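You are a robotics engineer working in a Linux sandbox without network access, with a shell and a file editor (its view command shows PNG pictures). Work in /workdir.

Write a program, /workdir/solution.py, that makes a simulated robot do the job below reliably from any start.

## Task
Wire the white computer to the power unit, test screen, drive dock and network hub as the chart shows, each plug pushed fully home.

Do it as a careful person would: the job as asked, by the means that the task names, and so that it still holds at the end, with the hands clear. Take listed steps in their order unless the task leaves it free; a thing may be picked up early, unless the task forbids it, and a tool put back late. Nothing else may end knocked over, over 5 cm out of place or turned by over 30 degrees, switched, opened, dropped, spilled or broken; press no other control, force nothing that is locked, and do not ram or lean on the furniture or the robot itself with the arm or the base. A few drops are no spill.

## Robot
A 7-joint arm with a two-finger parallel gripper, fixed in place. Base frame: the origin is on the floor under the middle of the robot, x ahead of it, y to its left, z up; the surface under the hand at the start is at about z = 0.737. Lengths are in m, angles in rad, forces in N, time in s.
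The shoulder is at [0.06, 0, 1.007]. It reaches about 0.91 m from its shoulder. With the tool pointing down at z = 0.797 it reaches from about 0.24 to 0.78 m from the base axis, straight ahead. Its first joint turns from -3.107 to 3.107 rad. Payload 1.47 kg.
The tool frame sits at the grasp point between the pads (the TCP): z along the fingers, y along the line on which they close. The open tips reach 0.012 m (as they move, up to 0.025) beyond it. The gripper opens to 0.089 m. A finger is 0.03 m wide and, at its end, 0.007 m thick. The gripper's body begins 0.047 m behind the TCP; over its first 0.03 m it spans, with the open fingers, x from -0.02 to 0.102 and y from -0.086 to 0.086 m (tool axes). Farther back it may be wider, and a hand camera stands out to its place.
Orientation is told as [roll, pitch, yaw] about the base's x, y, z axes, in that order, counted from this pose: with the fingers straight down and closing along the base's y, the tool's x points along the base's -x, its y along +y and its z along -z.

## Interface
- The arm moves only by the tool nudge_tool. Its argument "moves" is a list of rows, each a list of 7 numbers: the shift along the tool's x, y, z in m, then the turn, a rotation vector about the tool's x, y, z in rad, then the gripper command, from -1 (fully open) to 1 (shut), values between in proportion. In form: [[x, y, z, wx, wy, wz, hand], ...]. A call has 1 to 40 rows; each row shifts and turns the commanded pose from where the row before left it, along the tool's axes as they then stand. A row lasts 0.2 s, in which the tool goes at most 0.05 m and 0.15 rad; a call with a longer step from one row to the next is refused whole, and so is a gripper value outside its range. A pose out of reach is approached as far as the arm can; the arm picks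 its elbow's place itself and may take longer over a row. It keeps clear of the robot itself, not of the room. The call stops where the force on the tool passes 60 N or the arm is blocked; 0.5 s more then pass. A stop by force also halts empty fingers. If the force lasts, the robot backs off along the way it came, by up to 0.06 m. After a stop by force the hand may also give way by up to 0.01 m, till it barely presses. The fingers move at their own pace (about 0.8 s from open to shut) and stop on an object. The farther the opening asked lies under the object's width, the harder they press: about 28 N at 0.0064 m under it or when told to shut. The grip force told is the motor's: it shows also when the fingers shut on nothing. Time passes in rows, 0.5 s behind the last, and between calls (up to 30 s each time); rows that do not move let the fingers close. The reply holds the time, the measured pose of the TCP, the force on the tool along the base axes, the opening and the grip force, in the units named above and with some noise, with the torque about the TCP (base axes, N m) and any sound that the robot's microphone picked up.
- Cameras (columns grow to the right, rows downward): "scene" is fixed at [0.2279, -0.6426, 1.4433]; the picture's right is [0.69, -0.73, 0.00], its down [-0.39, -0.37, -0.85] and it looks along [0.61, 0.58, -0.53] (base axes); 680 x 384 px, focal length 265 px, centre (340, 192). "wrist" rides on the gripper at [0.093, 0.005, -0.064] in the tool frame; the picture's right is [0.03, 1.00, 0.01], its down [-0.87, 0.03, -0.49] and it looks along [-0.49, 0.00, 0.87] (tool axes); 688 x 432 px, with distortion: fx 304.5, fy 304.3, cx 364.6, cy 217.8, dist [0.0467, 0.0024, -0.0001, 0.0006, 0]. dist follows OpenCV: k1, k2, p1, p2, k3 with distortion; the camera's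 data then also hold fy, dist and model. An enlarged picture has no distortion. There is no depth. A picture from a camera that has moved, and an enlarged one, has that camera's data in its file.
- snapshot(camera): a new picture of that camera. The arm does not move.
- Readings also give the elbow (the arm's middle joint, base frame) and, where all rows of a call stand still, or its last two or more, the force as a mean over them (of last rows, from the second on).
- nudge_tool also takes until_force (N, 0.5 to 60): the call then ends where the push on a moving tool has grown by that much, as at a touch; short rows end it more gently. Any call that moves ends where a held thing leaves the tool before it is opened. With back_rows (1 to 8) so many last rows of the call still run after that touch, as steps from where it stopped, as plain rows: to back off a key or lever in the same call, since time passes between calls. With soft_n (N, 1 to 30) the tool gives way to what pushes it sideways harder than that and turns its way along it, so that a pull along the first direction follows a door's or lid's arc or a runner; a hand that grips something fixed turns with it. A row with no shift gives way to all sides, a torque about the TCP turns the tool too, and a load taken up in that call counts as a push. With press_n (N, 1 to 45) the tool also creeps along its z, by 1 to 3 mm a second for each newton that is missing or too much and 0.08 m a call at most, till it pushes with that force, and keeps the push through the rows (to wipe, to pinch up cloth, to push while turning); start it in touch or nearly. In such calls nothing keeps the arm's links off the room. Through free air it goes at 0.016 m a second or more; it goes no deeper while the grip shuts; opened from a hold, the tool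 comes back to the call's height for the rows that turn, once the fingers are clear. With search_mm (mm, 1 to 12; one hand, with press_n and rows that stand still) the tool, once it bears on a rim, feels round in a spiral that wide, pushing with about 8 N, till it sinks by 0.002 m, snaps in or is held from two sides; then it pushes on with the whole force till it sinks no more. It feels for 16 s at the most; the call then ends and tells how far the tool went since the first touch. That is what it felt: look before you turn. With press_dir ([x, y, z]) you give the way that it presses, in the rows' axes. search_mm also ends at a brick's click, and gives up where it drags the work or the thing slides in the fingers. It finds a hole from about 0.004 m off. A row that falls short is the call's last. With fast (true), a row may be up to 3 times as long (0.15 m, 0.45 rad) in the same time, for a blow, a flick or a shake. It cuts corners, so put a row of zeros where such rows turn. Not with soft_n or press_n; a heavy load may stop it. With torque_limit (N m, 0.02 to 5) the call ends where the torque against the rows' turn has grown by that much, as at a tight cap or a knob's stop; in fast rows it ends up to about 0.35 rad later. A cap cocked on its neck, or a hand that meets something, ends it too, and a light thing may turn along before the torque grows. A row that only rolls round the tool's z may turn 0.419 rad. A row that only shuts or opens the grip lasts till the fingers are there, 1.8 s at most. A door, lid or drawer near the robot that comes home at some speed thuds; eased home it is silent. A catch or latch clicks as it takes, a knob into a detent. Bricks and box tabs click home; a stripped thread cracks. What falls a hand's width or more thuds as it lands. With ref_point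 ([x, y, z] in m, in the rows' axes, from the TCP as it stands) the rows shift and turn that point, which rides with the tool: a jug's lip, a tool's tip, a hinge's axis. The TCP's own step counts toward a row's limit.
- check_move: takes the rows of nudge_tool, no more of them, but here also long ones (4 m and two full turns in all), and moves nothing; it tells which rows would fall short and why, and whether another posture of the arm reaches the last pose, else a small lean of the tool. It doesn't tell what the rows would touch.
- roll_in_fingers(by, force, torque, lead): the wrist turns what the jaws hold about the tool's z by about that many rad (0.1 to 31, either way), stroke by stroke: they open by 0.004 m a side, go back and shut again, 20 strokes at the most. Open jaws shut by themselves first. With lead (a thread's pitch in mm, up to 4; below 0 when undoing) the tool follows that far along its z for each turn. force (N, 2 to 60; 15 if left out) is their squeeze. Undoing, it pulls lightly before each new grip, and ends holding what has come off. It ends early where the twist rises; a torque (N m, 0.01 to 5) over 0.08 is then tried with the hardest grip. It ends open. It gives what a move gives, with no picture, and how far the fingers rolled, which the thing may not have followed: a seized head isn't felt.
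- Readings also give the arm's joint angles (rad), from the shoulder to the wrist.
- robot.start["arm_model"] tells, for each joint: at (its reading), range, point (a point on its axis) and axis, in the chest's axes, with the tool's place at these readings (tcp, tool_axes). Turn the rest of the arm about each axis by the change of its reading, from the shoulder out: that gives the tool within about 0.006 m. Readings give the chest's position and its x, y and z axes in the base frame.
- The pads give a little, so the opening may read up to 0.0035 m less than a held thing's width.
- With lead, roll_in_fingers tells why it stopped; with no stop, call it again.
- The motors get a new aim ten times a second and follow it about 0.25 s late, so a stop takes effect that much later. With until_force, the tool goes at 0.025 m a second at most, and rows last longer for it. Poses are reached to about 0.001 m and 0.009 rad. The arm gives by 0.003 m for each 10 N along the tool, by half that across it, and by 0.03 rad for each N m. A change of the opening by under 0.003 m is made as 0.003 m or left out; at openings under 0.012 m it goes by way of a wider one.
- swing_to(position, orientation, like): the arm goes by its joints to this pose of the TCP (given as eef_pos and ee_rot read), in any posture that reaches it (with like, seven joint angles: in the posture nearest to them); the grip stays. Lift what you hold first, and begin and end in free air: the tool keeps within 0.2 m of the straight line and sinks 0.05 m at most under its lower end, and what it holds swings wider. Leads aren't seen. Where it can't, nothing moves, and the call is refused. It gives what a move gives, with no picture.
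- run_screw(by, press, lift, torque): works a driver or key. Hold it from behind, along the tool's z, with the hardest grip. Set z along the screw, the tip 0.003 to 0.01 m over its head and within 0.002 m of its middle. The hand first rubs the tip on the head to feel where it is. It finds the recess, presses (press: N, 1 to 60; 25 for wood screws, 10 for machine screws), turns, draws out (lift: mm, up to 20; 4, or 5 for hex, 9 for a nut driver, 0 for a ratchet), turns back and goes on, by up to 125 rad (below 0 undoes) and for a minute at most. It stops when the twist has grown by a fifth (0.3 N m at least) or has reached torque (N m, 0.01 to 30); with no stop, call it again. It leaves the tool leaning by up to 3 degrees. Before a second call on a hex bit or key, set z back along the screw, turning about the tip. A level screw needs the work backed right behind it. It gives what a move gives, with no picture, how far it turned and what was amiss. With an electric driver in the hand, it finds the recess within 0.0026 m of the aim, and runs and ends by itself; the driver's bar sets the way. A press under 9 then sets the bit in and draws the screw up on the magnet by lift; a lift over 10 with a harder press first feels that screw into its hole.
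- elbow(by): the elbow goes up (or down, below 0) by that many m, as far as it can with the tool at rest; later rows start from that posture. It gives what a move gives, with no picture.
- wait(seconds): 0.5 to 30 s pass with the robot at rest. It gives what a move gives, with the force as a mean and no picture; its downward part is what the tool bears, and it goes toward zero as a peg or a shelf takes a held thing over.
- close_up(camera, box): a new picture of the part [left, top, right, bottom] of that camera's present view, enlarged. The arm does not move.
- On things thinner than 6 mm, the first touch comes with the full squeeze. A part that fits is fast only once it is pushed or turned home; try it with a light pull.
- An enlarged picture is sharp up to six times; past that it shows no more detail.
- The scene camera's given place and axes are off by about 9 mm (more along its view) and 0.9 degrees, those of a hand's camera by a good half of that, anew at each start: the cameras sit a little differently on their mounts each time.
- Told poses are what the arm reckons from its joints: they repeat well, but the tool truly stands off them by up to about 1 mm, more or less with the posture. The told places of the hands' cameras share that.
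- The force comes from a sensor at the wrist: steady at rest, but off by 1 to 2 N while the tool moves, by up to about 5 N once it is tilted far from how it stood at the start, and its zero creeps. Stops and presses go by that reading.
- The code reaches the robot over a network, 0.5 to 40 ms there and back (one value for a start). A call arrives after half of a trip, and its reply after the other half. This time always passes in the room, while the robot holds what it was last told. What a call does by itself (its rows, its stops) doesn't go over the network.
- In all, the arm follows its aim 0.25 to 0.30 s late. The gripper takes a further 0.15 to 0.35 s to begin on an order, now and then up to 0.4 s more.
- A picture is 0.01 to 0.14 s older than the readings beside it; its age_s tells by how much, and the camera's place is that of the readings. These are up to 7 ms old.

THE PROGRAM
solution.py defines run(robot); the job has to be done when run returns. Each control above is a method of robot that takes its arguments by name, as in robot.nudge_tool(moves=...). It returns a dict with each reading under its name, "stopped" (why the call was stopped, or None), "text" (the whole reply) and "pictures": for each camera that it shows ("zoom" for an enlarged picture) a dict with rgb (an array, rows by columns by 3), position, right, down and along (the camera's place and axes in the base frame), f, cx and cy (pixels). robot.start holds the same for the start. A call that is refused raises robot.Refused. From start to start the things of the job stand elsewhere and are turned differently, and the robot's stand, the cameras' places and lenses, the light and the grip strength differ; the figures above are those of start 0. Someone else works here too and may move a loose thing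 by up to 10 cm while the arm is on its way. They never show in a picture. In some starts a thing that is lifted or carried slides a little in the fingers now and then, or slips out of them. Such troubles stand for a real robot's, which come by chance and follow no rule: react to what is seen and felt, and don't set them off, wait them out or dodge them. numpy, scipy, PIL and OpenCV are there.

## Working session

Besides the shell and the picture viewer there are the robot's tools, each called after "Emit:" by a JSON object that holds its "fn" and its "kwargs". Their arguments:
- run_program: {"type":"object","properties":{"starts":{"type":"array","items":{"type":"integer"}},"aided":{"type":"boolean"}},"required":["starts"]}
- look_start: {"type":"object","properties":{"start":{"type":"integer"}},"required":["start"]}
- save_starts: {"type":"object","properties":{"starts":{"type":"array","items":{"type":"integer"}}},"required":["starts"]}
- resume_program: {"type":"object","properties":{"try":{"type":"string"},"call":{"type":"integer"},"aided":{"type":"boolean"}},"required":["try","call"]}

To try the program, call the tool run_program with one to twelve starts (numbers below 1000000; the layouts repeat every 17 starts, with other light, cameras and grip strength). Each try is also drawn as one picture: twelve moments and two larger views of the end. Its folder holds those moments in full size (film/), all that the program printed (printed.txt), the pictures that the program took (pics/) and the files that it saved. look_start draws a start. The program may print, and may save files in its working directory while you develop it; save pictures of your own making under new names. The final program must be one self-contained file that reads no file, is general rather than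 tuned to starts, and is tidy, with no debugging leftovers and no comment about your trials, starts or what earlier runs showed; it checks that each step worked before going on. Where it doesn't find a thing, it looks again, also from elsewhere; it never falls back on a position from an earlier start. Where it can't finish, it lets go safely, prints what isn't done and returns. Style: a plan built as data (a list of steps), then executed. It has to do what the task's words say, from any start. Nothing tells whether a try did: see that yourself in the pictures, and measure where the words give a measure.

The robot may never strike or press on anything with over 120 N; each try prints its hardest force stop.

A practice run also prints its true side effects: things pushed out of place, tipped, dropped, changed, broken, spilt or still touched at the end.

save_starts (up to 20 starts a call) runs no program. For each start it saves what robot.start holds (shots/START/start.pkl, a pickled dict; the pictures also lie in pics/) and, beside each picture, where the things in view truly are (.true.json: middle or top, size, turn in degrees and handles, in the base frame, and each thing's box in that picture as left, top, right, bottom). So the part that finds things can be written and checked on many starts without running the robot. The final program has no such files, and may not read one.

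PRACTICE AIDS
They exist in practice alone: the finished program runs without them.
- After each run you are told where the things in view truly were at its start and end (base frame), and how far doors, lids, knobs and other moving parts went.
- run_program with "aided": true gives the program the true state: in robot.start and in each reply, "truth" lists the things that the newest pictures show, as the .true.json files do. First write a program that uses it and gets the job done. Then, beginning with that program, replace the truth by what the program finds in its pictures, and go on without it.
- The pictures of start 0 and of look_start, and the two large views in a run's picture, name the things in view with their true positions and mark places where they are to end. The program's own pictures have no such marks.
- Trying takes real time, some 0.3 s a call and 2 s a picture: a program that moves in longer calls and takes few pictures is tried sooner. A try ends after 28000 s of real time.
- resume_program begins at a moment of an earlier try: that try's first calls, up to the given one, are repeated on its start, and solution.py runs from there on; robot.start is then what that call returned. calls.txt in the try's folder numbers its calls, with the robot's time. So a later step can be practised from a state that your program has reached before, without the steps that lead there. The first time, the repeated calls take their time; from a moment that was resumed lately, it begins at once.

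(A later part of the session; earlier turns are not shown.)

View /workdir/view/m.png

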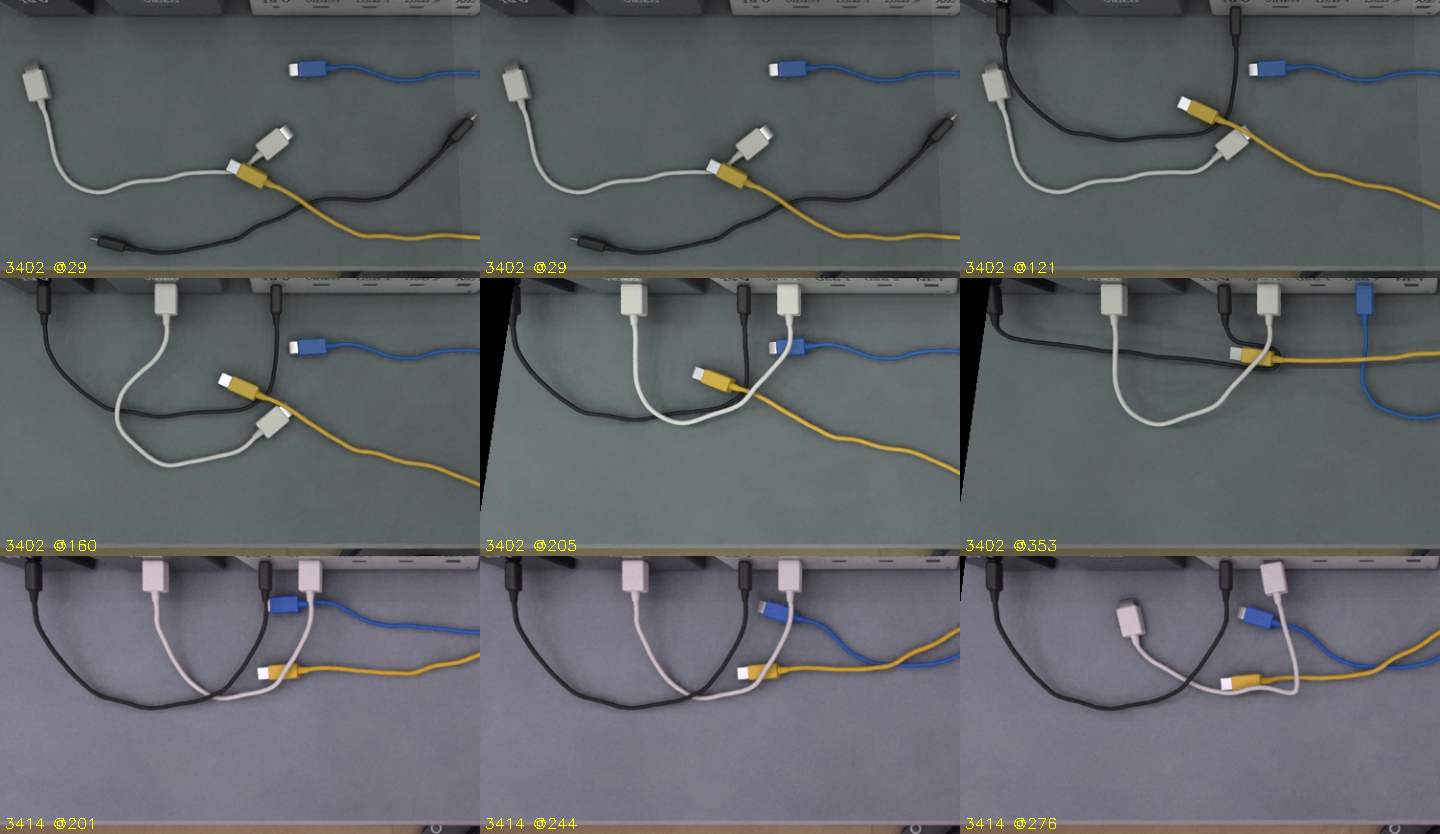

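```bash
cd /workdir && wc -l src/*.py && cat src/60_wire.py
```

```text
   96 src/10_head.py
  200 src/20_arm.py
  208 src/30_row.py
  245 src/40_leads.py
  129 src/50_hand.py
  190 src/55_motion.py
  331 src/60_wire.py
   41 src/70_plan.py
   59 src/dev.py
 1499 total
Loose = namedtuple("Loose", "pose socket tops")  # a plug on the bench, where it goes, and the views around it


class Wirer:
    """Takes up the leads and plugs them in."""

    def __init__(self, bench, hand):
        self.bench, self.hand, self.arm = bench, hand, bench.arm
        self.chance = np.random.default_rng(0)
        self.failures = Counter()  # for each lead, since the last thing that went well
        self.attempts = Counter()  # for each lead, since a plug of it last went in

    def survey(self, y):
        self.hand.rise(y)
        return TopView(*[self.arm.look(np.array([-0.13, side, 0.0]), 0.62) for side in (-0.2, 0.2)])

    def pair_up(self, lead, top):
        """The lead's loose plugs, each with the socket on its own side; the outer socket comes first."""
        bench = self.bench
        free = bench.waiting(lead)
        found = top.plugs(lead, [bench.sockets[name] for name in bench.chart[lead] if name not in free])[:len(free)]
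        log('loose', [(round(float(s), 2), p[[0, 1, 3]].round(3)) for p, s in found])  #D
        pairs = []
        for (plug, _), (other, score) in zip(found, found[::-1]):
            leftward = plug[1] - other[1] if other is not plug and score > 0.8 else np.sin(plug[3])
            name = free[0] if leftward > 0 else free[-1]
            side = 0.8 if name == bench.chart[lead][0] else -0.8
            pairs.append((np.r_[plug[:3], wrap(plug[3] - side) + side, plug[4:]], name))
        return sorted(pairs, key=lambda pair: -abs(SOCKETS[pair[1]][1]))

    def two_views(self, place, heading, distance):
        """Pictures of a place from above, taken that far ahead and behind along a heading."""
        aside = distance * level(heading)
        middle = np.array([min(place[0], -0.02 - abs(aside[0])), place[1].clip(-0.3, 0.27), 0.235])
        views = []
        for eye in (middle + aside, middle - aside):
            self.hand.hover(eye, place)
            views.append(self.arm.look(place, 0.15))
        return views

    def inspect(self, lead, plug, top):
        """Looks at a loose plug from its sides, and also from its ends unless it lies flat.

        Gives its pose, or None, and the top views around it.
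        """
        views = self.two_views(plug[:3], plug[3] + np.pi / 2, 0.07)
        best = fit_loose(views, lead, plug, top.view.place)
        if best is not None and lead != BLACK and abs(best[2] - plug[2]) + 0.01 * abs(best[5]) > 0.001:
            best = fit_roll(views + self.two_views(best[:3], best[3], 0.09), lead, best)
        tops = [TopView(view) for view in views]
        for each in (top, *tops) if best is not None else ():
            each.hide_tip(lead, best)
        return best, tops

    def threaded(self, lead, plug, top):
        """Whether the cord runs under a lead that is wired further along and would be looped round it."""
        line = top.cord(lead, cord_end(plug.pose), self.bench.anchor(lead))
        way = np.linspace(plug.pose[:3], self.bench.sockets[plug.socket] * Y - 0.06 * X, 25)
        return any(top.crosses(other, line) and top.crosses(other, way)
                   for other in LEADS[:2] if lead in LEADS[2:] and not self.bench.waiting(other))

    def wired_cords(self, lead, top, whole=False):
        """Where the cords of the other leads hang from their sockets, or where all of those cords lie."""
        cords = top.others(lead, among=[other for other in LEADS if self.bench.anchor(other) is not None])
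        return ndimage.binary_dilation(cords & (whole or top.grid[..., 0] > -0.11), iterations=2)

    def endangered(self, lead, top):
        """A loose lead that rides on this one's cord and has been carried to the bench's edge, or None."""
        anchor = self.bench.anchor(lead)
        brink = (top.grid[..., 0] < BENCH_FRONT + 0.004) & (abs(top.grid[..., 1]) < 0.36)
        for other in LEADS if anchor is not None else ():
            if (self.bench.anchor(other) is None and top.others(lead, among=[other])[brink].any()
                    and top.crosses(other, top.cord(lead, anchor))):
                log('*endangered', other.name[:3])  #D
                return other
        return None

    def regard(self, lead, hold):
        """Looks how the plug sits in the fingers."""
        arm = self.arm
        if arm.grip_width() < lead.width - 0.002:
            raise Setback("the plug slipped out of the fingers")
        plug = hold.plug(arm.pose())
        seen, share = fit_plug([arm.look(plug[:3], 0.1)], lead, plug, [0.004, 0.0005, 1e-4, 0.005, 0.005, 0.005])
        log('regard', (about_z(-plug[3]) @ (seen - plug)[:3] * 1000).round(1), (seen - plug)[3:], share, versus(lead, seen))  #D
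        if share < 0.3:
            raise Setback("the plug sits askew in the fingers")
        return Hold(arm.pose(), seen)

    def gap(self, name):
        """Looks how far the plug stands out of a socket; infinite if no plug is seen in it."""
        plug = np.r_[self.bench.sockets[name] + SEAT, 0, 0, 0]
        seen, share = fit_plug([self.arm.look(plug[:3], 0.1)], SOCKETS[name][0], plug,
                               [0.005, 0.001, 1e-4, 0.05, 0.005, 0.005], seated=True)
        log('gap', name, ((seen - plug)[:3] * 1000).round(1), seen[3], share, versus(SOCKETS[name][0], plug))  #D
        return plug[0] - seen[0] if share > 0.5 else np.inf

    def insert(self, lead, hold, carry, name):
        """Carries the held plug to its socket and pushes it in; tells whether it went in.

        A plug that meets the rim is tried at places around; one that jams in the mouth is rolled a little.
        """
        seat = self.bench.sockets[name] + SEAT
        front = seat - (lead.tip[0] + 0.012) * X
        ready = hold.pose(front)
        self.hand.carry([*carry, np.r_[ready[:2], CARRY_HEIGHT - 0.015, ready[3:]], ready])
        options = {"rim": [0 * Z, Z, -Z, -Y, Y, 2 * Z, -2 * Z], "mouth": [0.0, 0.12, -0.12, 0.24, -0.24]}
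        while all(options.values()):
            hold, roll = self.regard(lead, hold), options["mouth"][0]
            home = hold.pose(seat + 0.0015 * options["rim"][0], roll)
            outcome = self.hand.push(home, lead.tip[0] + 0.002, lead.tip[0])
            if outcome != "snap": log('*' + outcome, round(self.arm.grip_width() * 1000, 1))  #D
            if outcome == "snap" or (outcome == "stuck" and self.gap(name) < lead.tip[0] - 0.003):
                self.hand.let_go()
                return True
            self.arm.move(hold.pose(front, roll), ready, step=0.005, rest=2)
            if outcome == "stuck":
                break
            options[outcome].pop(0)
        return False

    def lay_out(self, lead, plug, hold, top):
        """Lays the held plug down in the open, near where it was taken up, if the arm can."""
        hand = self.hand
        back = [np.r_[pose[:2], CARRY_HEIGHT, pose[3:]] for pose in hand.way_back]
        for place in open_places(lead, plug.pose, top, self.bench.sockets[plug.socket], self.bench.anchor(lead))[:30:3]:
            down = hold.pose(np.r_[place[:2], lead.height / 2 + 0.002], heading=plug.pose[3])
            above = np.r_[down[:2], CARRY_HEIGHT, down[3:]]
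            if hand.has_room([above, shifted(down, 0.003 * Z)], 0.035) and self.arm.can_move(*back, above, down):
                hand.carry([*back, above])
                self.arm.move(down, step=0.01, until_force=5)
                hand.let_go()
                log('*laid out', (place - plug.pose[:3])[:2].round(2))  #D
                return

    def confirm(self, name):
        """Notes and tells whether a socket has its plug fully home, pressing on it if it stands out."""
        gap = self.gap(name)
        for least in (0.0005, 0.0011):
            if least < gap < 0.012:
                self.hand.press_home(self.bench.sockets[name], gap)
                gap = self.gap(name)
        if gap < 0.0016:
            if name not in self.bench.plugged: log('SEATED', name, '[', round(gap * 1000, 1))  #D
            self.bench.plugged.add(name)
        else:
            log('*LOST', name, gap)  #D
            self.bench.plugged.discard(name)
        return name in self.bench.plugged

    def plug_in(self, lead, plug, top):
        """Takes a plug and plugs it in, if the hand can get at it."""
        hand, arm = self.hand, self.arm
        seat = self.bench.sockets[plug.socket] + SEAT
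        for grasp, opening in grasps(lead, plug.pose, plug.tops):
            route = hand.route(grasp, opening, Hold(grasp, plug.pose).pose(seat))
            if route:
                break
        else:
            log('*no grasp')  #D
            return False
        if opening < lead.width + 0.0055 or grasp[5]: log('*high', round(grasp[5], 2) or '')  #D
        approach, carry = route
        hand.reach([*approach, shifted(grasp, 0.04 * Z)], opening)
        seen, share = fit_plug([arm.look(plug.pose[:3], 0.1)], lead, plug.pose,
                               [0.003, 0.002, 1e-4, 0.05, 0.005, 0.005])
        log('hover', (seen - plug.pose).round(4), share)  #D
        if share < 0.35 or np.linalg.norm((seen - plug.pose)[:3]) > 0.003:
            raise Setback("the plug is no longer where it was")
        width = hand.close_on(grasp + (seen - plug.pose) * [1, 1, 0, 1, 0, 0])
        hold = Hold(arm.pose(), seen)
        if abs(width - lead.height) < min(0.001, abs(width - lead.width)):
            hand.let_go()
            return self.turn_over(lead, plug)
        squarely = -0.001 < width - lead.width < lead.corner / 2
        if not (squarely and self.insert(lead, self.regard(lead, hold), carry, plug.socket)):
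            log('*width', width)  #D
            self.lay_out(lead, plug, hold, top)
            raise Setback("the plug did not go in" if squarely else "the plug sat askew in the fingers")
        if not self.confirm(plug.socket):
            raise Setback("the plug is not home")
        return True

    def slide(self, lead, plug, top, by_side):
        """Slides a plug into the open, by its side or by its top, and turns it towards the units, if the hand can."""
        hand, pose = self.hand, plug.pose
        if pose[2] > 0.016:
            return False
        shifts = open_places(lead, pose, top, self.bench.sockets[plug.socket], self.bench.anchor(lead)) - pose[:3]
        turn = pose[3].clip(-1.3, 1.3) - pose[3]
        wired = self.wired_cords(lead, top, whole=covered(lead, pose, plug.tops))
        if by_side:
            starts = list(rakes(lead, pose, plug.tops))
        else:
            starts = [(start, None) for start in presses(lead, pose, plug.tops) if hand.has_room([start], 0.0)]
            first = self.chance.integers(min(4 * self.attempts[lead], len(starts) // 2) + 1)
            starts = starts[first:first + 30]
        strokes = []
        for start, way in starts:
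            for rank, shift in enumerate(shifts[::3]):
                stop = np.r_[pose[:3] + shift + about_z(turn) @ (start - pose)[:3], start[3] + turn, start[4:]]
                if ((way is None or shift @ way > 0.85 * np.linalg.norm(shift))
                        and not top.shows(wired, np.linspace(finger_ends(start), finger_ends(stop), 9)[2:]).any()):
                    strokes.append((rank if by_side else 0, start, stop))
                    break
        for _, start, stop in sorted(strokes, key=lambda stroke: stroke[0]):
            if hand.come_over(start, stop, RAKE_OPENING if by_side else 0.0):
                log('*rake' if by_side else '*slide', lead.name[:3], pose[[0, 1, 3]].round(2), (stop - start)[:2].round(2), start[3:5].round(2))  #D
                (hand.rake if by_side else hand.rub)(start, stop)
                return True
        return False

    def turn_over(self, lead, plug):
        """Takes a plug that stands on its side by its top and tips it over, if the hand can get at it."""
        hand, arm = self.hand, self.arm
        heading, opening = wrap(2 * plug.pose[3]) / 2, lead.height + 0.01
        grasp = pinch_pose(np.r_[plug.pose[:2], lead.width - 0.008] - 0.012 * level(heading), heading, 0.25)
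        approach = [np.r_[min(grasp[0], -0.1), grasp[1], 0.14, grasp[3:]], shifted(grasp, 0.04 * Z)]
        for way in [DEV['way']] if 'way' in DEV else self.chance.permutation([-1, 1]):  #D
        #F for way in self.chance.permutation([-1, 1]):
            aside = way * level(heading - np.pi / 2)
            foot = np.r_[plug.pose[:2], 0.0] + lead.height / 2 * aside
            arc = [np.r_[foot + Rotation.from_rotvec(roll * level(heading)).apply(grasp[:3] - foot) + rise * Z,
                         grasp[3:5], roll] for roll, rise in np.linspace([0.0, 0.003], [0.95 * way, 0.009], 5)]
            away = shifted(arc[-1], 0.02 * aside)
            if hand.has_room([*approach, grasp, *arc, away], opening) and arm.can_move(*approach, grasp, *arc, away):
                log('*turn over', way)  #D
                hand.reach(approach, opening)
                hand.close_on(grasp)
                hand.carry(arc)
                arm.grip(opening)
                arm.move(away, step=0.005, until_force=6)
                hand.let_go()
                return True
        return False

    def draw_out(self, lead, plugs, top):
        """Pulls a lead along by its cord, away from the first of the plugs or from one that is out of sight.

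        A cord that hangs from its socket over the bench's edge is swung to the side instead.
        """
        hand, anchor = self.hand, self.bench.anchor(lead)
        ends = [cord_end(plug) for plug in plugs] + ([] if anchor is None else [anchor])
        line = top.cord(lead, *ends[:2]) if plugs else top.cord(lead, ends[0] if ends else top.thickest(lead))[::-1]
        others, wired = top.others(lead), self.wired_cords(lead, top)
        hanging = anchor is not None and line[:, 0].min() < BENCH_FRONT + (0.015 if plugs else 0.06)
        for index, lean in itertools.product(range(self.chance.integers(2, 5), len(line) - 2), (0.7, 0.3)):
            heading = np.arctan2(*(line[index + 1] - line[index - 1])[1::-1])
            pinch = pinch_pose(np.r_[line[index, :2], 0.0008], wrap(2 * heading) / 2, lean)
            if hanging:
                side = np.sign(self.bench.sockets[self.bench.waiting(lead)[0]][1] - anchor[1])
                aside = np.clip(1.2 * np.linalg.norm(line[index] - anchor) - 0.1, 0.07, 0.15)
                goal, turn, lift = np.array([-0.14, anchor[1] + aside * side]), -1.3 * side - heading, 0.03
            else:
                front = -0.2 if anchor is not None else line[index, 0] - line[:, 0].min() + BENCH_FRONT + 0.06
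                goal = (line[index] + 0.07 * level(heading))[:2].clip([min(front, -0.1), -0.3], [-0.1, 0.3])
                turn, lift = 0.0, 0.015
            stop = pinch_pose(np.r_[goal, 0.002], pinch[3] + turn, lean)
            approach = [np.r_[min(pinch[0], -0.1), pinch[1], 0.14, pinch[3:]], shifted(pinch, 0.05 * Z)]
            drag = [shifted(pinch, lift * Z), shifted(stop, lift * Z), stop]
            sweep = finger_sweep(pinch, 0.0, CORD_OPENING)
            if (top.shows(top.masks[lead], line[index - 1:index + 2]).mean() > 0.5
                    and line[index, 0] > BENCH_FRONT + 0.015 and np.linalg.norm(goal - line[index, :2]) > 0.025
                    and not top.shows(others, sweep).any()
                    and not top.shows(wired, np.linspace(sweep, sweep + np.r_[goal - line[index, :2], 0], 9)).any()
                    and hand.has_room([*approach, pinch, *np.linspace(*drag[:2], 8)], CORD_OPENING + 0.006)
                    and self.arm.can_move(*approach, pinch, *drag)):
                log('*swing' if hanging else '*drag', lead.name[:3], index, line[index, :2].round(2), (goal - line[index, :2]).round(2))  #D
                hand.reach(approach, CORD_OPENING)
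                if hand.close_on(pinch) > CORD_WIDTH + 0.001:
                    raise Setback("the fingers caught more than the cord")
                self.arm.move(*drag, step=0.02, until_force=6)
                hand.let_go()
                return True
        return False

    def advance(self, lead):
        """Plugs in one end of a lead, or moves a lead so that this can be done; failures vary the way."""
        bench, failures, attempts = self.bench, self.failures[lead], self.attempts[lead]
        side = np.sign(sum(SOCKETS[name][1] for name in bench.chart[lead]))
        top = self.survey(side * (0.1, 0.2, -0.05)[failures % 3])
        if attempts < 3:  # one plug in its socket keeps a lead from falling
            lead = self.endangered(lead, top) or lead
        awkward, buried = [], []
        for guess, name in self.pair_up(lead, top):
            pose, tops = self.inspect(lead, guess, top)
            if pose is None:
                log('*no plug')  #D
                continue
            if np.linalg.norm(pose[:3] - bench.sockets[name] - SEAT) < 0.01 and self.confirm(name):
                return True
            plug = Loose(pose, name, tops)
            if covered(lead, pose, tops) or self.threaded(lead, plug, top):
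                log('*covered' if covered(lead, pose, tops) else '*threaded')  #D
                buried.append(plug)
            elif failures % 3 < 2 and abs(pose[5]) < 0.5 and self.plug_in(lead, plug, top):
                return True
            else:
                if abs(pose[5]) > 0.5: log('*roll', pose[5])  #D
                awkward.append(plug)
                if abs(pose[3]) > 2.2 and attempts < 2:  # work on the other end would push it over the edge
                    break
        remedies = [*(partial(self.turn_over, lead, plug) for plug in awkward if abs(plug.pose[5]) > 1.0),
                    *(partial(self.slide, lead, plug, top, by_side) for by_side in (True, False) for plug in awkward),
                    partial(self.draw_out, lead, [plug.pose for plug in buried + awkward], top)]
        if attempts > 1:
            self.chance.shuffle(remedies)
        remedies += [partial(self.slide, lead, plug, top, False) for plug in buried]
        if attempts > 5:
            self.chance.shuffle(remedies)
        return any(remedy() for remedy in remedies)

    def work_on(self, lead):
        waiting = self.bench.waiting(lead)
        self.bench.checked = advanced = False
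        try:
            advanced = self.advance(lead)
        finally:
            self.failures[lead] = 0 if advanced else self.failures[lead] + 1
            self.attempts[lead] = self.attempts[lead] + 1 if waiting == self.bench.waiting(lead) else 0
        if not advanced:
            raise Setback("the lead cannot be got at")

    def check_plugs(self):
        """Looks at every plug from above, since later work may have tugged at it."""
        self.hand.rise()
        for name in [name for name in SOCKETS if name in self.bench.plugged]:
            seat = self.bench.sockets[name] + SEAT
            self.hand.hover(np.array([-0.03, seat[1], 0.18]), seat)
            self.confirm(name)
        self.bench.checked = True
```

```bash
cd /workdir && cat src/10_head.py src/50_hand.py src/70_plan.py
```

```text
"""Wires the computer to the power unit, test screen, drive dock and network hub as the chart shows.

Once the row of units is found, all work is done in the bench frame: its origin is on the bench
under the middle of the computer's face, x points into the units, y to the left and z up.
A hand pose is [x, y, z, heading, lean, roll]: the fingers lean towards the heading, with the
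camera on that side, and roll turns the hand about the heading.
"""
import itertools
from collections import Counter, namedtuple
from functools import partial

import cv2
import numpy as np
from scipy import ndimage, sparse
from scipy.optimize import least_squares
from scipy.sparse.csgraph import dijkstra
from scipy.spatial.transform import Rotation

X, Y, Z = np.eye(3)

# The equipment's own build. Where it stands is found anew in each run.
Lead = namedtuple("Lead", "name colour cord width height corner tip hole")
BLACK = Lead("black power lead", (-0.35, -0.35, -0.3), 0.36,
             0.012, 0.012, 0.004, (0.0095, 0.0055), (0.0067, 0.0067))
WHITE = Lead("white video lead", (0.3, 0.3, 0.4), 0.29,
             0.021, 0.011, 0.002, (0.009, 0.014), (0.0152, 0.0057))
BLUE = Lead("blue USB lead", (-0.5, -0.5, 1.0), 0.28,
            0.017, 0.010, 0.002, (0.009, 0.012), (0.0132, 0.0057))
YELLOW = Lead("yellow network lead", (0.3, 0.3, -0.6), 0.36,
              0.015, 0.013, 0.002, (0.013, 0.0117), (0.0129, 0.0092))
LEADS = (BLACK, WHITE, BLUE, YELLOW)
PLUG_LENGTH, RELIEF_LENGTH, RELIEF_WIDTH, CORD_WIDTH = 0.030, 0.010, 0.0075, 0.0045

SOCKETS = {  # the lead that fits, and the place along the row
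    "power 19 V": (BLACK, 0.320), "screen VIDEO": (WHITE, 0.200),
    "computer 19 V": (BLACK, 0.092), "computer VIDEO": (WHITE, 0.048),
    "computer USB 1": (BLUE, 0.0), "computer USB 2": (BLUE, -0.046),
    "computer NET": (YELLOW, -0.092), "dock USB": (BLUE, -0.182),
    "hub A": (YELLOW, -0.263), "hub B": (YELLOW, -0.305), "hub C": (YELLOW, -0.347),
}
SOCKET_HEIGHT, UNIT_HEIGHT = 0.036, 0.070
UNITS = (  # depth, right edge, left edge, colour against the bench's
    (0.095, 0.285, 0.355, (0.5, 0.5, 0.5)), (0.070, 0.145, 0.255, (0.7, 0.7, 0.7)),
    (0.100, -0.116, 0.116, (1.4, 1.4, 1.3)), (0.085, -0.218, -0.146, (1.0, 0.45, 0.45)),
    (0.075, -0.366, -0.244, (0.45, 0.6, 0.85)),
)
KEEP_OUT = (  # low and high corners of where the hand must not go
    ((-1.0, -1.0, -1.0), (1.0, 1.0, -0.003)),  # the bench
    ((0.0, -0.368, 0.0), (0.10, 0.357, UNIT_HEIGHT)),  # the units
    ((0.050, 0.135, 0.0), (0.11, 0.265, 0.150)),  # the screen's panel
    ((0.043, -0.220, 0.0), (0.11, -0.144, 0.125)),  # the drive in the dock
    ((0.11, -1.0, 0.0), (1.0, 1.0, 0.20)), ((0.16, -1.0, 0.0), (1.0, 1.0, 0.32)),  # things behind
    ((-0.27, 0.46, 0.0), (1.0, 1.0, 0.19)), ((-0.27, -1.0, 0.0), (1.0, -0.46, 0.19)),  # next benches
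)
BENCH_FRONT, BENCH_RIGHT, BENCH_LEFT = -0.260, -0.404, 0.396
ROUGH_BENCH_HEIGHT = 0.737
FULL_OPENING, CORD_OPENING, RAKE_OPENING = 0.0889, 0.02, 0.012
FINGER_CORNER = np.array([-0.015, 0.0, 0.025])  # lowest edge of the leaning fingers, tool axes


class Setback(Exception):
    """A step did not work out; it may be tried again."""


def wrap(angle):
    return (angle + np.pi) % (2 * np.pi) - np.pi


def level(heading):
    return np.array([np.cos(heading), np.sin(heading), 0.0])


def about_z(angle):
    return Rotation.from_rotvec(angle * Z).as_matrix()


def hand_axes(pose):
    heading, lean, roll = pose[3:]
    return Rotation.from_euler("ZXY", [heading, roll, -lean]).as_matrix() * [1, -1, -1]


def shifted(pose, shift):
    return np.r_[pose[:3] + shift, pose[3:]]


def ticks(low, high, step):
    return low + step * np.arange(round((high - low) / step) + 1)


def around(half, step):
    return step * np.arange(-round(half / step), round(half / step) + 1)


def sheet(origin, down, right, rows, columns):
    """A grid of points on a plane, laid out like a picture."""
    return origin + rows[:, None, None] * down + columns[None, :, None] * right
def hand_surface(opening):
    """Points on boxes around the fingers, knuckles, gripper body, camera and wrist, in tool axes."""
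    half = opening / 2
    boxes = (((-0.015, half, -0.005), (0.015, half + 0.008, 0.025)),
             ((-0.015, half, -0.030), (0.015, half + 0.022, -0.005)),
             ((-0.020, 0.0, -0.080), (0.020, half + 0.047, -0.030)),
             ((-0.038, 0.0, -0.190), (0.038, 0.065, -0.075)),
             ((0.020, 0.0, -0.110), (0.115, 0.05, -0.047)),
             ((-0.120, 0.0, -0.300), (0.120, 0.09, -0.200)))
    points = np.concatenate([list(itertools.product(*np.linspace(low, high, 4).T)) for low, high in boxes])
    return np.r_[points, points * [1, -1, 1]]


def finger_sweep(pose, width, opening, ceiling=0.009):
    """Points below a height that the fingertips pass through as they close on a thing of that width."""
    sides = ticks(width / 2 + 0.002, opening / 2 + 0.008, 0.001)
    points = np.array(list(itertools.product(around(0.016, 0.002), np.r_[sides, -sides], ticks(0.001, 0.025, 0.002))))
    points = pose[:3] + points @ hand_axes(pose).T
    return points[points[:, 2] < ceiling]


def finger_ends(pose):
    """Points on the lowest part of the shut fingers' ends."""
    points = sheet(FINGER_CORNER * Z, X, Y, around(0.016, 0.002), around(0.01, 0.002)).reshape(-1, 3)
    points = pose[:3] + points @ hand_axes(pose).T
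    return points[points[:, 2] < points[:, 2].min() + 0.006]


def ways(start, stop):
    """Ways between two hand poses; a wide turn is best made with the hand near upright, to spare the wrist."""
    between = [start + share * (stop - start) for share in (0.15, 0.85)]
    upright = [np.r_[pose[:4], min(pose[4], 0.35), 0.0] for pose in between]
    return [[stop]] if abs(stop[3] - start[3]) < 0.7 else [[*upright, stop], [stop]]


def pinch_pose(corner, heading, lean, roll=0.0):
    """The hand pose that puts the middle of the fingers' lowest edge at a place."""
    pose = np.r_[corner, heading, lean, roll]
    return shifted(pose, -hand_axes(pose) @ FINGER_CORNER)


def covered(lead, plug, tops):
    """Whether another lead is seen across a plug's top."""
    along, across, up = plug_axes(plug).T
    face = sheet(plug[:3] + lead.height / 2 * up, along, across,
                 around(PLUG_LENGTH / 2 - 0.002, 0.001), around(lead.width / 2 - 0.003, 0.001))
    return abs(plug[5]) < 1.0 and any((top.shows(top.masks[other], face) > 0.5).sum() > 12
                                      for top in tops for other in LEADS if other != lead)


def grasps(lead, plug, tops):
    """The hand poses and openings that take a plug by its sides, short of its front, best first.

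    The fingers reach down to the bench where it is bare, and otherwise stay above the cords on it.
    """
    along, _, up = plug_axes(plug).T
    roll = plug[5] if abs(plug[5]) > 0.04 else 0.0
    leads, plugs = ([top.others(lead, least) for top in tops] for least in (THIN, THICK))
    for layers, floor, spares in ((leads, 0.001, (0.012, 0.006)), (plugs, CORD_WIDTH + 0.0005, (0.005,))):
        for lean, spare in itertools.product((0.8, 0.95, 0.65, 1.05, 0.45, 0.25), spares[bool(roll):] or spares):
            opening = lead.width + spare
            middle = plug[:3] + along * min(PLUG_LENGTH / 2 - 0.0035 - 0.03 * np.cos(lean - plug[4]), -0.002)
            lowest = max(floor, 0.001 + abs(roll) * (opening / 2 + 0.007))
            pose = pinch_pose(middle - up * min(lead.height / 2 - 0.001, middle[2] - lowest), plug[3], lean, roll)
            if not (filled(tops, layers, finger_sweep(pose, lead.width, opening)).any()
                    or filled(tops, plugs, finger_sweep(pose, lead.width, opening, YELLOW.height)).any()):
                yield pose, opening


class Hold:
    """How a plug sits in the fingers."""

    def __init__(self, pose, plug):
        self.offset = hand_axes(pose).T @ (plug[:3] - pose[:3]) * [1, 0.4, 1]  # the fingers centre it
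        self.lean = pose[4] - plug[4]  # of the hand, when the plug is level

    def plug(self, pose):
        return np.r_[pose[:3] + hand_axes(pose) @ self.offset, pose[3], pose[4] - self.lean, pose[5]]

    def pose(self, place, roll=0.0, heading=0.0):
        """The hand pose that holds the plug level with its middle at a place."""
        pose = np.r_[place, heading, self.lean, roll]
        return shifted(pose, -hand_axes(pose) @ self.offset)


def rakes(lead, plug, tops):
    """Hand poses in which the fingers stand beside a plug, each with the way in which they can push it."""
    plugs = [top.others(lead, THICK) for top in tops]
    for bearing in wrap(plug[3] + np.array([-np.pi, np.pi]) / 2):
        way = level(bearing)
        for lean in (0.3, 0.7, 1.0) if way[0] < 0 else (0.03,):
            pose = pinch_pose(np.r_[plug[:2], CORD_WIDTH + 0.001], wrap(2 * bearing) / 2, lean)
            points = finger_sweep(pose, 0.0, RAKE_OPENING, plug[2] + lead.height / 2)
            back = -way * (((points - plug[:3]) @ way).max() + lead.width / 2 + 0.0015)
            if not filled(tops, plugs, points + back).any():
                yield shifted(pose, back), way


def presses(lead, plug, tops):
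    """Hand poses in which the shut fingers' ends come down on a plug and on nothing else, best first."""
    summit = plug[:3] + abs(plug_axes(plug)[2, 1:]) @ [lead.width / 2, lead.height / 2] * Z
    leads, plugs = ([top.others(lead, least) for top in tops] for least in (THIN, THICK))
    found = []
    for along, heading, (lean, ahead) in itertools.product(
            around(0.018, 0.006), around(1.5, 0.25), ((0.03, 0.015), (0.03, 0.026), (0.7, 0.0))):
        pose = pinch_pose(summit + along * level(plug[3]) - ahead * level(heading), heading, lean)
        points = finger_ends(pose)
        over = (abs((points - plug[:3]) @ about_z(plug[3]))[:, :2] < [PLUG_LENGTH / 2, lead.width / 2]).all(1)
        crossed = filled(tops, leads, points)
        if (over.sum() >= 20 and not (crossed & over).any() and not filled(tops, plugs, points[~over]).any()
                and not filled(tops, leads, np.linspace(points + 0.004 * Z, points + 0.03 * Z, 7)).any()):
            found.append((crossed.sum() - over.sum() + 20 * abs(heading) + 50 * lean, pose))
    return [pose for _, pose in sorted(found, key=lambda entry: entry[0])]


def open_places(lead, plug, top, goal, anchor):
    """Places to which a plug can be slid, best first: clear of other leads and on the way to its socket."""
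    places = (plug[:3] + sheet(np.zeros(3), X, Y, around(0.12, 0.01), around(0.12, 0.01))).reshape(-1, 3)
    distance = np.linalg.norm(places - plug[:3], axis=1)
    allowed = (distance > 0.025) & (places[:, 0] > BENCH_FRONT + 0.06) & (places[:, 0] < -0.1)
    allowed &= abs(places[:, 1]) < 0.33
    if anchor is not None:
        allowed &= np.linalg.norm(places - anchor, axis=1) < lead.cord - 0.01
    score = -0.1 * distance - 0.05 * abs(places[:, 1] - goal[1]) - 0.05 * abs(places[:, 0] + 0.15)
    for least in (THIN, THICK):
        room = ndimage.distance_transform_edt(~top.others(lead, least)) * top.CELL
        passage = top.shows(room, np.linspace(plug[:3], places, 13)[1:])
        score += passage[-1].clip(0, 0.035) / 2 - 0.15 * distance * (passage < 0.012).mean(0)
    return places[allowed][np.argsort(-score[allowed])]
Step = namedtuple("Step", "title action done tries vital")


def make_plan(bench, hand):
    wirer = Wirer(bench, hand)
    preparation = [
        Step("locate the sockets", bench.locate, lambda: bench.located, 3, True),
        Step("read the chart", bench.read_chart, lambda: bench.chart, 2, True),
    ]
    wiring = [Step(f"plug in the {lead.name}", partial(wirer.work_on, lead), partial(bench.is_wired, lead), 10, False)
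              for lead in LEADS]
    check = [Step("check that every plug is home", wirer.check_plugs, lambda: bench.checked, 2, False)]
    return preparation + 3 * (wiring + check)  # the later rounds only make up for what is missing


def execute(step, hand):
    """Works at a step until it is seen to be done or its tries are used up."""
    for _ in range(step.tries):
        if step.done():
            break
        try:
            step.action()
        except (Setback, hand.arm.robot.Refused) as setback:
            log('SETBACK', step.title[12:], setback); hand.set_down(); continue  #D
            print(f"{step.title}: {setback}")
            hand.set_down()
    return step.done()


def run(robot):
    bench = Bench(Arm(robot))
    hand = Hand(bench)
    plan = make_plan(bench, hand)
    for step in plan:
        if not execute(step, hand) and step.vital:
            break
    if bench.located:
        hand.rise()
        Wirer(bench, hand).survey(0.0)  #D
    missing = dict.fromkeys(step.title for step in plan if not step.done())
    print("Not done: " + "; ".join(missing) if missing else "All eight plugs are home.")
```

```bash
cd /workdir && cat src/55_motion.py
```

```text
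SEAT = -PLUG_LENGTH / 2 * X  # a plug's middle from its socket, when it is home
CARRY_HEIGHT = 0.085
SEATING_PUSH, HARDEST_PUSH = 9.0, 52.0  # the first comes on top of what it takes to slide a plug in


class Hand:
    """The guarded motions that the work is made of."""

    def __init__(self, bench):
        self.bench = bench
        self.arm = bench.arm
        self.way_back = []  # poses that lead to where the held thing was taken up

    def has_room(self, poses, opening):
        """Whether the hand keeps clear of the bench, the units and the plugs in them at these poses."""
        boxes = list(KEEP_OUT)
        for name in self.bench.plugged:
            lead, socket = SOCKETS[name][0], self.bench.sockets[name]
            half = np.array([0.0, lead.width, lead.height]) / 2
            boxes.append((socket - half - (PLUG_LENGTH + RELIEF_LENGTH) * X, socket + half))
        low, high = np.moveaxis(boxes, 1, 0)
        surface = hand_surface(opening)
        points = np.concatenate([pose[:3] + surface @ hand_axes(pose).T for pose in poses])[:, None]
        return np.maximum(low - points, points - high).max(-1).min() > 0.0025

    def rise(self, y=0.0):
        """Takes the empty hand up to where it sees the whole bench; a cord that holds it back is shed first."""
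        arm = self.arm
        start = arm.aim
        for limit, opening in ((8, 0.045), (8, 0.07), (15, FULL_OPENING), (40, FULL_OPENING)):
            if start[2] < 0.15:
                arm.move(np.r_[start[:2], 0.15, start[3:]], step=0.03, until_force=limit)
            if start[2] >= 0.15 or not arm.reading["stopped"]:
                break
            arm.move(start)
            arm.grip(opening)
        arm.opening = max(arm.opening, 0.03)
        if arm.aim[2] < 0.2:
            arm.move(np.r_[-0.17, arm.aim[1].clip(-0.25, 0.15), 0.26, arm.aim[3], 0.3, 0.0])
        pose = np.array([-0.2, y, 0.45, 0.0, 0.38, 0.0])
        right = arm.camera(pose)[1][:, 0]
        pose[3] = -np.arctan2(right[0], -right[1])
        arm.move(pose)
        arm.swing(pose)

    def hover(self, eye, point):
        """Brings the camera to a place above the bench, facing a point."""
        pose = np.r_[eye, 0.0, np.clip(0.5 + (point[0] - eye[0]) / eye[2], 0.2, 0.6), 0.0]
        self.arm.move(shifted(pose, eye - self.arm.camera(pose)[0]), rest=2)

    def route(self, grasp, opening, goal):
        """Ways to a grasp and on from it to a goal that the arm can follow, or None."""
        above = np.r_[grasp[:2], 0.11, grasp[3:]]
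        freed = shifted(grasp, -0.015 * X if grasp[2] > 0.045 else 0.01 * Z)  # a raised plug may stick in a socket
        lifted = np.r_[freed[:2], CARRY_HEIGHT, freed[3:]]
        inward = np.r_[max(lifted[0], -0.15), lifted[1:]]  # turning near the edge would swing the cord over it
        over = np.r_[min(goal[0], -0.075), goal[1], lifted[2], goal[3:]]
        if not self.has_room([above, grasp, lifted, goal], opening):
            return None
        for approach, carry in itertools.product(ways(self.arm.aim, above), ways(inward, over)):
            if (self.has_room(carry, opening)
                    and self.arm.can_move(*approach, grasp, lifted, inward, *carry, shifted(goal, 0.023 * X))):
                return approach, [freed, lifted, inward, *carry]
        return None

    def reach(self, approach, opening):
        self.arm.opening = opening
        if not self.arm.move(*approach, rest=2):
            raise Setback("the arm did not get to the lead")

    def close_on(self, grasp):
        """Lowers the open fingers to a pose and shuts them; gives the width of what they hold."""
        arm = self.arm
        arm.aim = arm.pose()
        if not arm.move(grasp, step=0.005, until_force=6, rest=1):
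            if arm.aim[2] > grasp[2] + 0.004:
                raise Setback("the fingers met something on their way down")
            arm.move(shifted(arm.aim, 0.0005 * Z))
        self.way_back = [grasp]
        arm.grip(0.0)
        if arm.grip_width() < 0.0015:
            raise Setback("the fingers closed on nothing")
        return arm.grip_width()

    def carry(self, poses):
        for pose in poses:
            if not self.arm.move(pose, step=0.02, until_force=12, rest=2 * (pose is poses[-1])):
                raise Setback("the lead was caught or lost on the way")
            self.way_back.insert(0, pose)

    def let_go(self):
        arm = self.arm
        self.way_back = []
        start = arm.aim
        for opening in (max(arm.grip_width() + 0.01, 0.026), 0.045):
            arm.grip(opening)
            if arm.move(shifted(start, 0.025 * (Z - hand_axes(start)[:, 2])), step=0.01, until_force=6, rest=1):
                return

    def set_down(self):
        """Lays what the hand holds back where it was taken up."""
        arm = self.arm
        if self.way_back:
            if arm.grip_width() > 0.002:
                arm.move(*self.way_back[:-1], shifted(self.way_back[-1], 0.002 * Z), step=0.02, until_force=15)
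            self.let_go()

    def push(self, home, travel, tip=None):
        """Pushes from some way short of a hand pose up to it, giving way sideways.

        Tells how it ended: with a snap or stuck; or, with a tip of that length, on the socket's rim or in its mouth.
        """
        arm = self.arm
        arm.aim = arm.pose()
        arm.move(shifted(home, -travel * X), step=0.004, rest=2)
        idle, start = arm.force(), arm.pose()
        change, drift, outcome = np.r_[0.004 * X, 0, 0, 0], np.zeros(3), "stuck"
        shorts, peak, enough = [np.inf, np.inf], 0.0 if tip else 20.0, HARDEST_PUSH
        for _ in range(40):
            moved = arm.move(arm.aim + change, step=0.0025, rest=2)
            pose, force = arm.pose(), arm.force() - idle
            log('push', ((pose - home)[:3] * 1000).round(1), force.round(1), (pose - home)[3:].round(3), arm.reading.get("heard"))  #D
            short, peak = home[0] - pose[0], max(peak, -force[0])
            if "snap" in arm.reading["text"]:
                outcome = "snap"
            elif tip and -force[0] > 14 and short > max(0.0052, shorts[-2] - 0.0005):
                outcome = "rim" if short > tip - 0.0018 else "mouth"
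            if outcome == "snap" or short < 0:
                enough = min(enough, peak + SEATING_PUSH)
            if outcome in ("rim", "mouth") or not moved or -force[0] > enough or short < -0.0025:
                break
            shorts.append(short)
            give = 0.0003 * force * (Y + Z) * (short > 0.001)
            drift += 0.3 * give
            change = np.r_[0.002 * X + give + drift, 0.5 * (start - pose)[3:]]
        arm.move(np.r_[pose[:3] + 0.001 * X, home[3:]], step=0.005, rest=2)
        return outcome

    def press_home(self, socket, gap):
        """Pushes a plug in its socket by the shoulders, with a finger on either side of the cord."""
        arm = self.arm
        home = pinch_pose(socket + 2 * SEAT, 0.0, 0.8)
        home = shifted(home, 2 * FINGER_CORNER[0] * hand_axes(home)[:, 0])
        behind = shifted(home, -(gap + 0.003) * X)
        self.reach([shifted(behind, 0.05 * Z)], 0.025)
        if arm.move(behind, step=0.005, until_force=4):
            arm.grip(RELIEF_WIDTH + 0.0005)
            self.push(home, gap + 0.003)
        self.let_go()
        log('*pressed', gap)  #D

    def come_over(self, start, stop, opening):
        """Brings the fingers above the start of a stroke along the bench, if the arm can make that stroke."""
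        approach = [np.r_[min(start[0], -0.1), start[1], 0.15, start[3:]], shifted(start, 0.06 * Z)]
        possible = (self.has_room([*approach, *np.linspace(start, stop, 8)], opening)
                    and self.arm.can_move(*approach, shifted(start, -0.005 * Z), stop))
        if possible:
            self.reach(approach, opening)
        return possible

    def rake(self, start, stop):
        """Lowers the fingers beside something and pushes it along."""
        arm = self.arm
        if not arm.move(start, step=0.005, until_force=5) and arm.aim[2] > start[2] + 0.003:
            raise Setback("the fingers met something beside the plug")
        idle = arm.force()
        for _ in range(4):  # a brief jolt is no reason to give up
            if arm.move(stop, step=0.003, until_force=5, rest=1) or np.linalg.norm(arm.force() - idle) > 2.5:
                break
        arm.move(shifted(arm.aim, 0.02 * Z), step=0.01)

    def rub(self, start, stop):
        """Sets the shut fingers' ends on something and moves them along, pressing lightly."""
        arm = self.arm
        idle = arm.force()
        lowest = shifted(start, (0.001 - finger_ends(start)[:, 2].min()) * Z)
        if arm.move(shifted(start, 0.004 * Z), step=0.01, until_force=4):
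            arm.move(lowest, step=0.0015, until_force=3)
        if not lowest[2] + 0.004 < arm.aim[2] < start[2] + 0.007:
            raise Setback("the fingers did not come down on the plug")
        touch, sink = arm.aim, 0.001
        for share in np.linspace(0, 1, int(np.linalg.norm((stop - start)[:3]) / 0.012) + 2):
            moved = arm.move(shifted(touch + share * (stop - start), -sink * Z), step=0.0015, until_force=8, rest=2)
            force = arm.force() - idle
            log('rub', force.round(1), sink)  #D
            if not moved or np.hypot(*force[:2]) > 2.5 + force[2] / 2:
                log('*rub caught')  #D
                break
            sink += 0.0004 * (4 - force[2])
        arm.move(shifted(arm.aim, 0.02 * Z), step=0.01)
```

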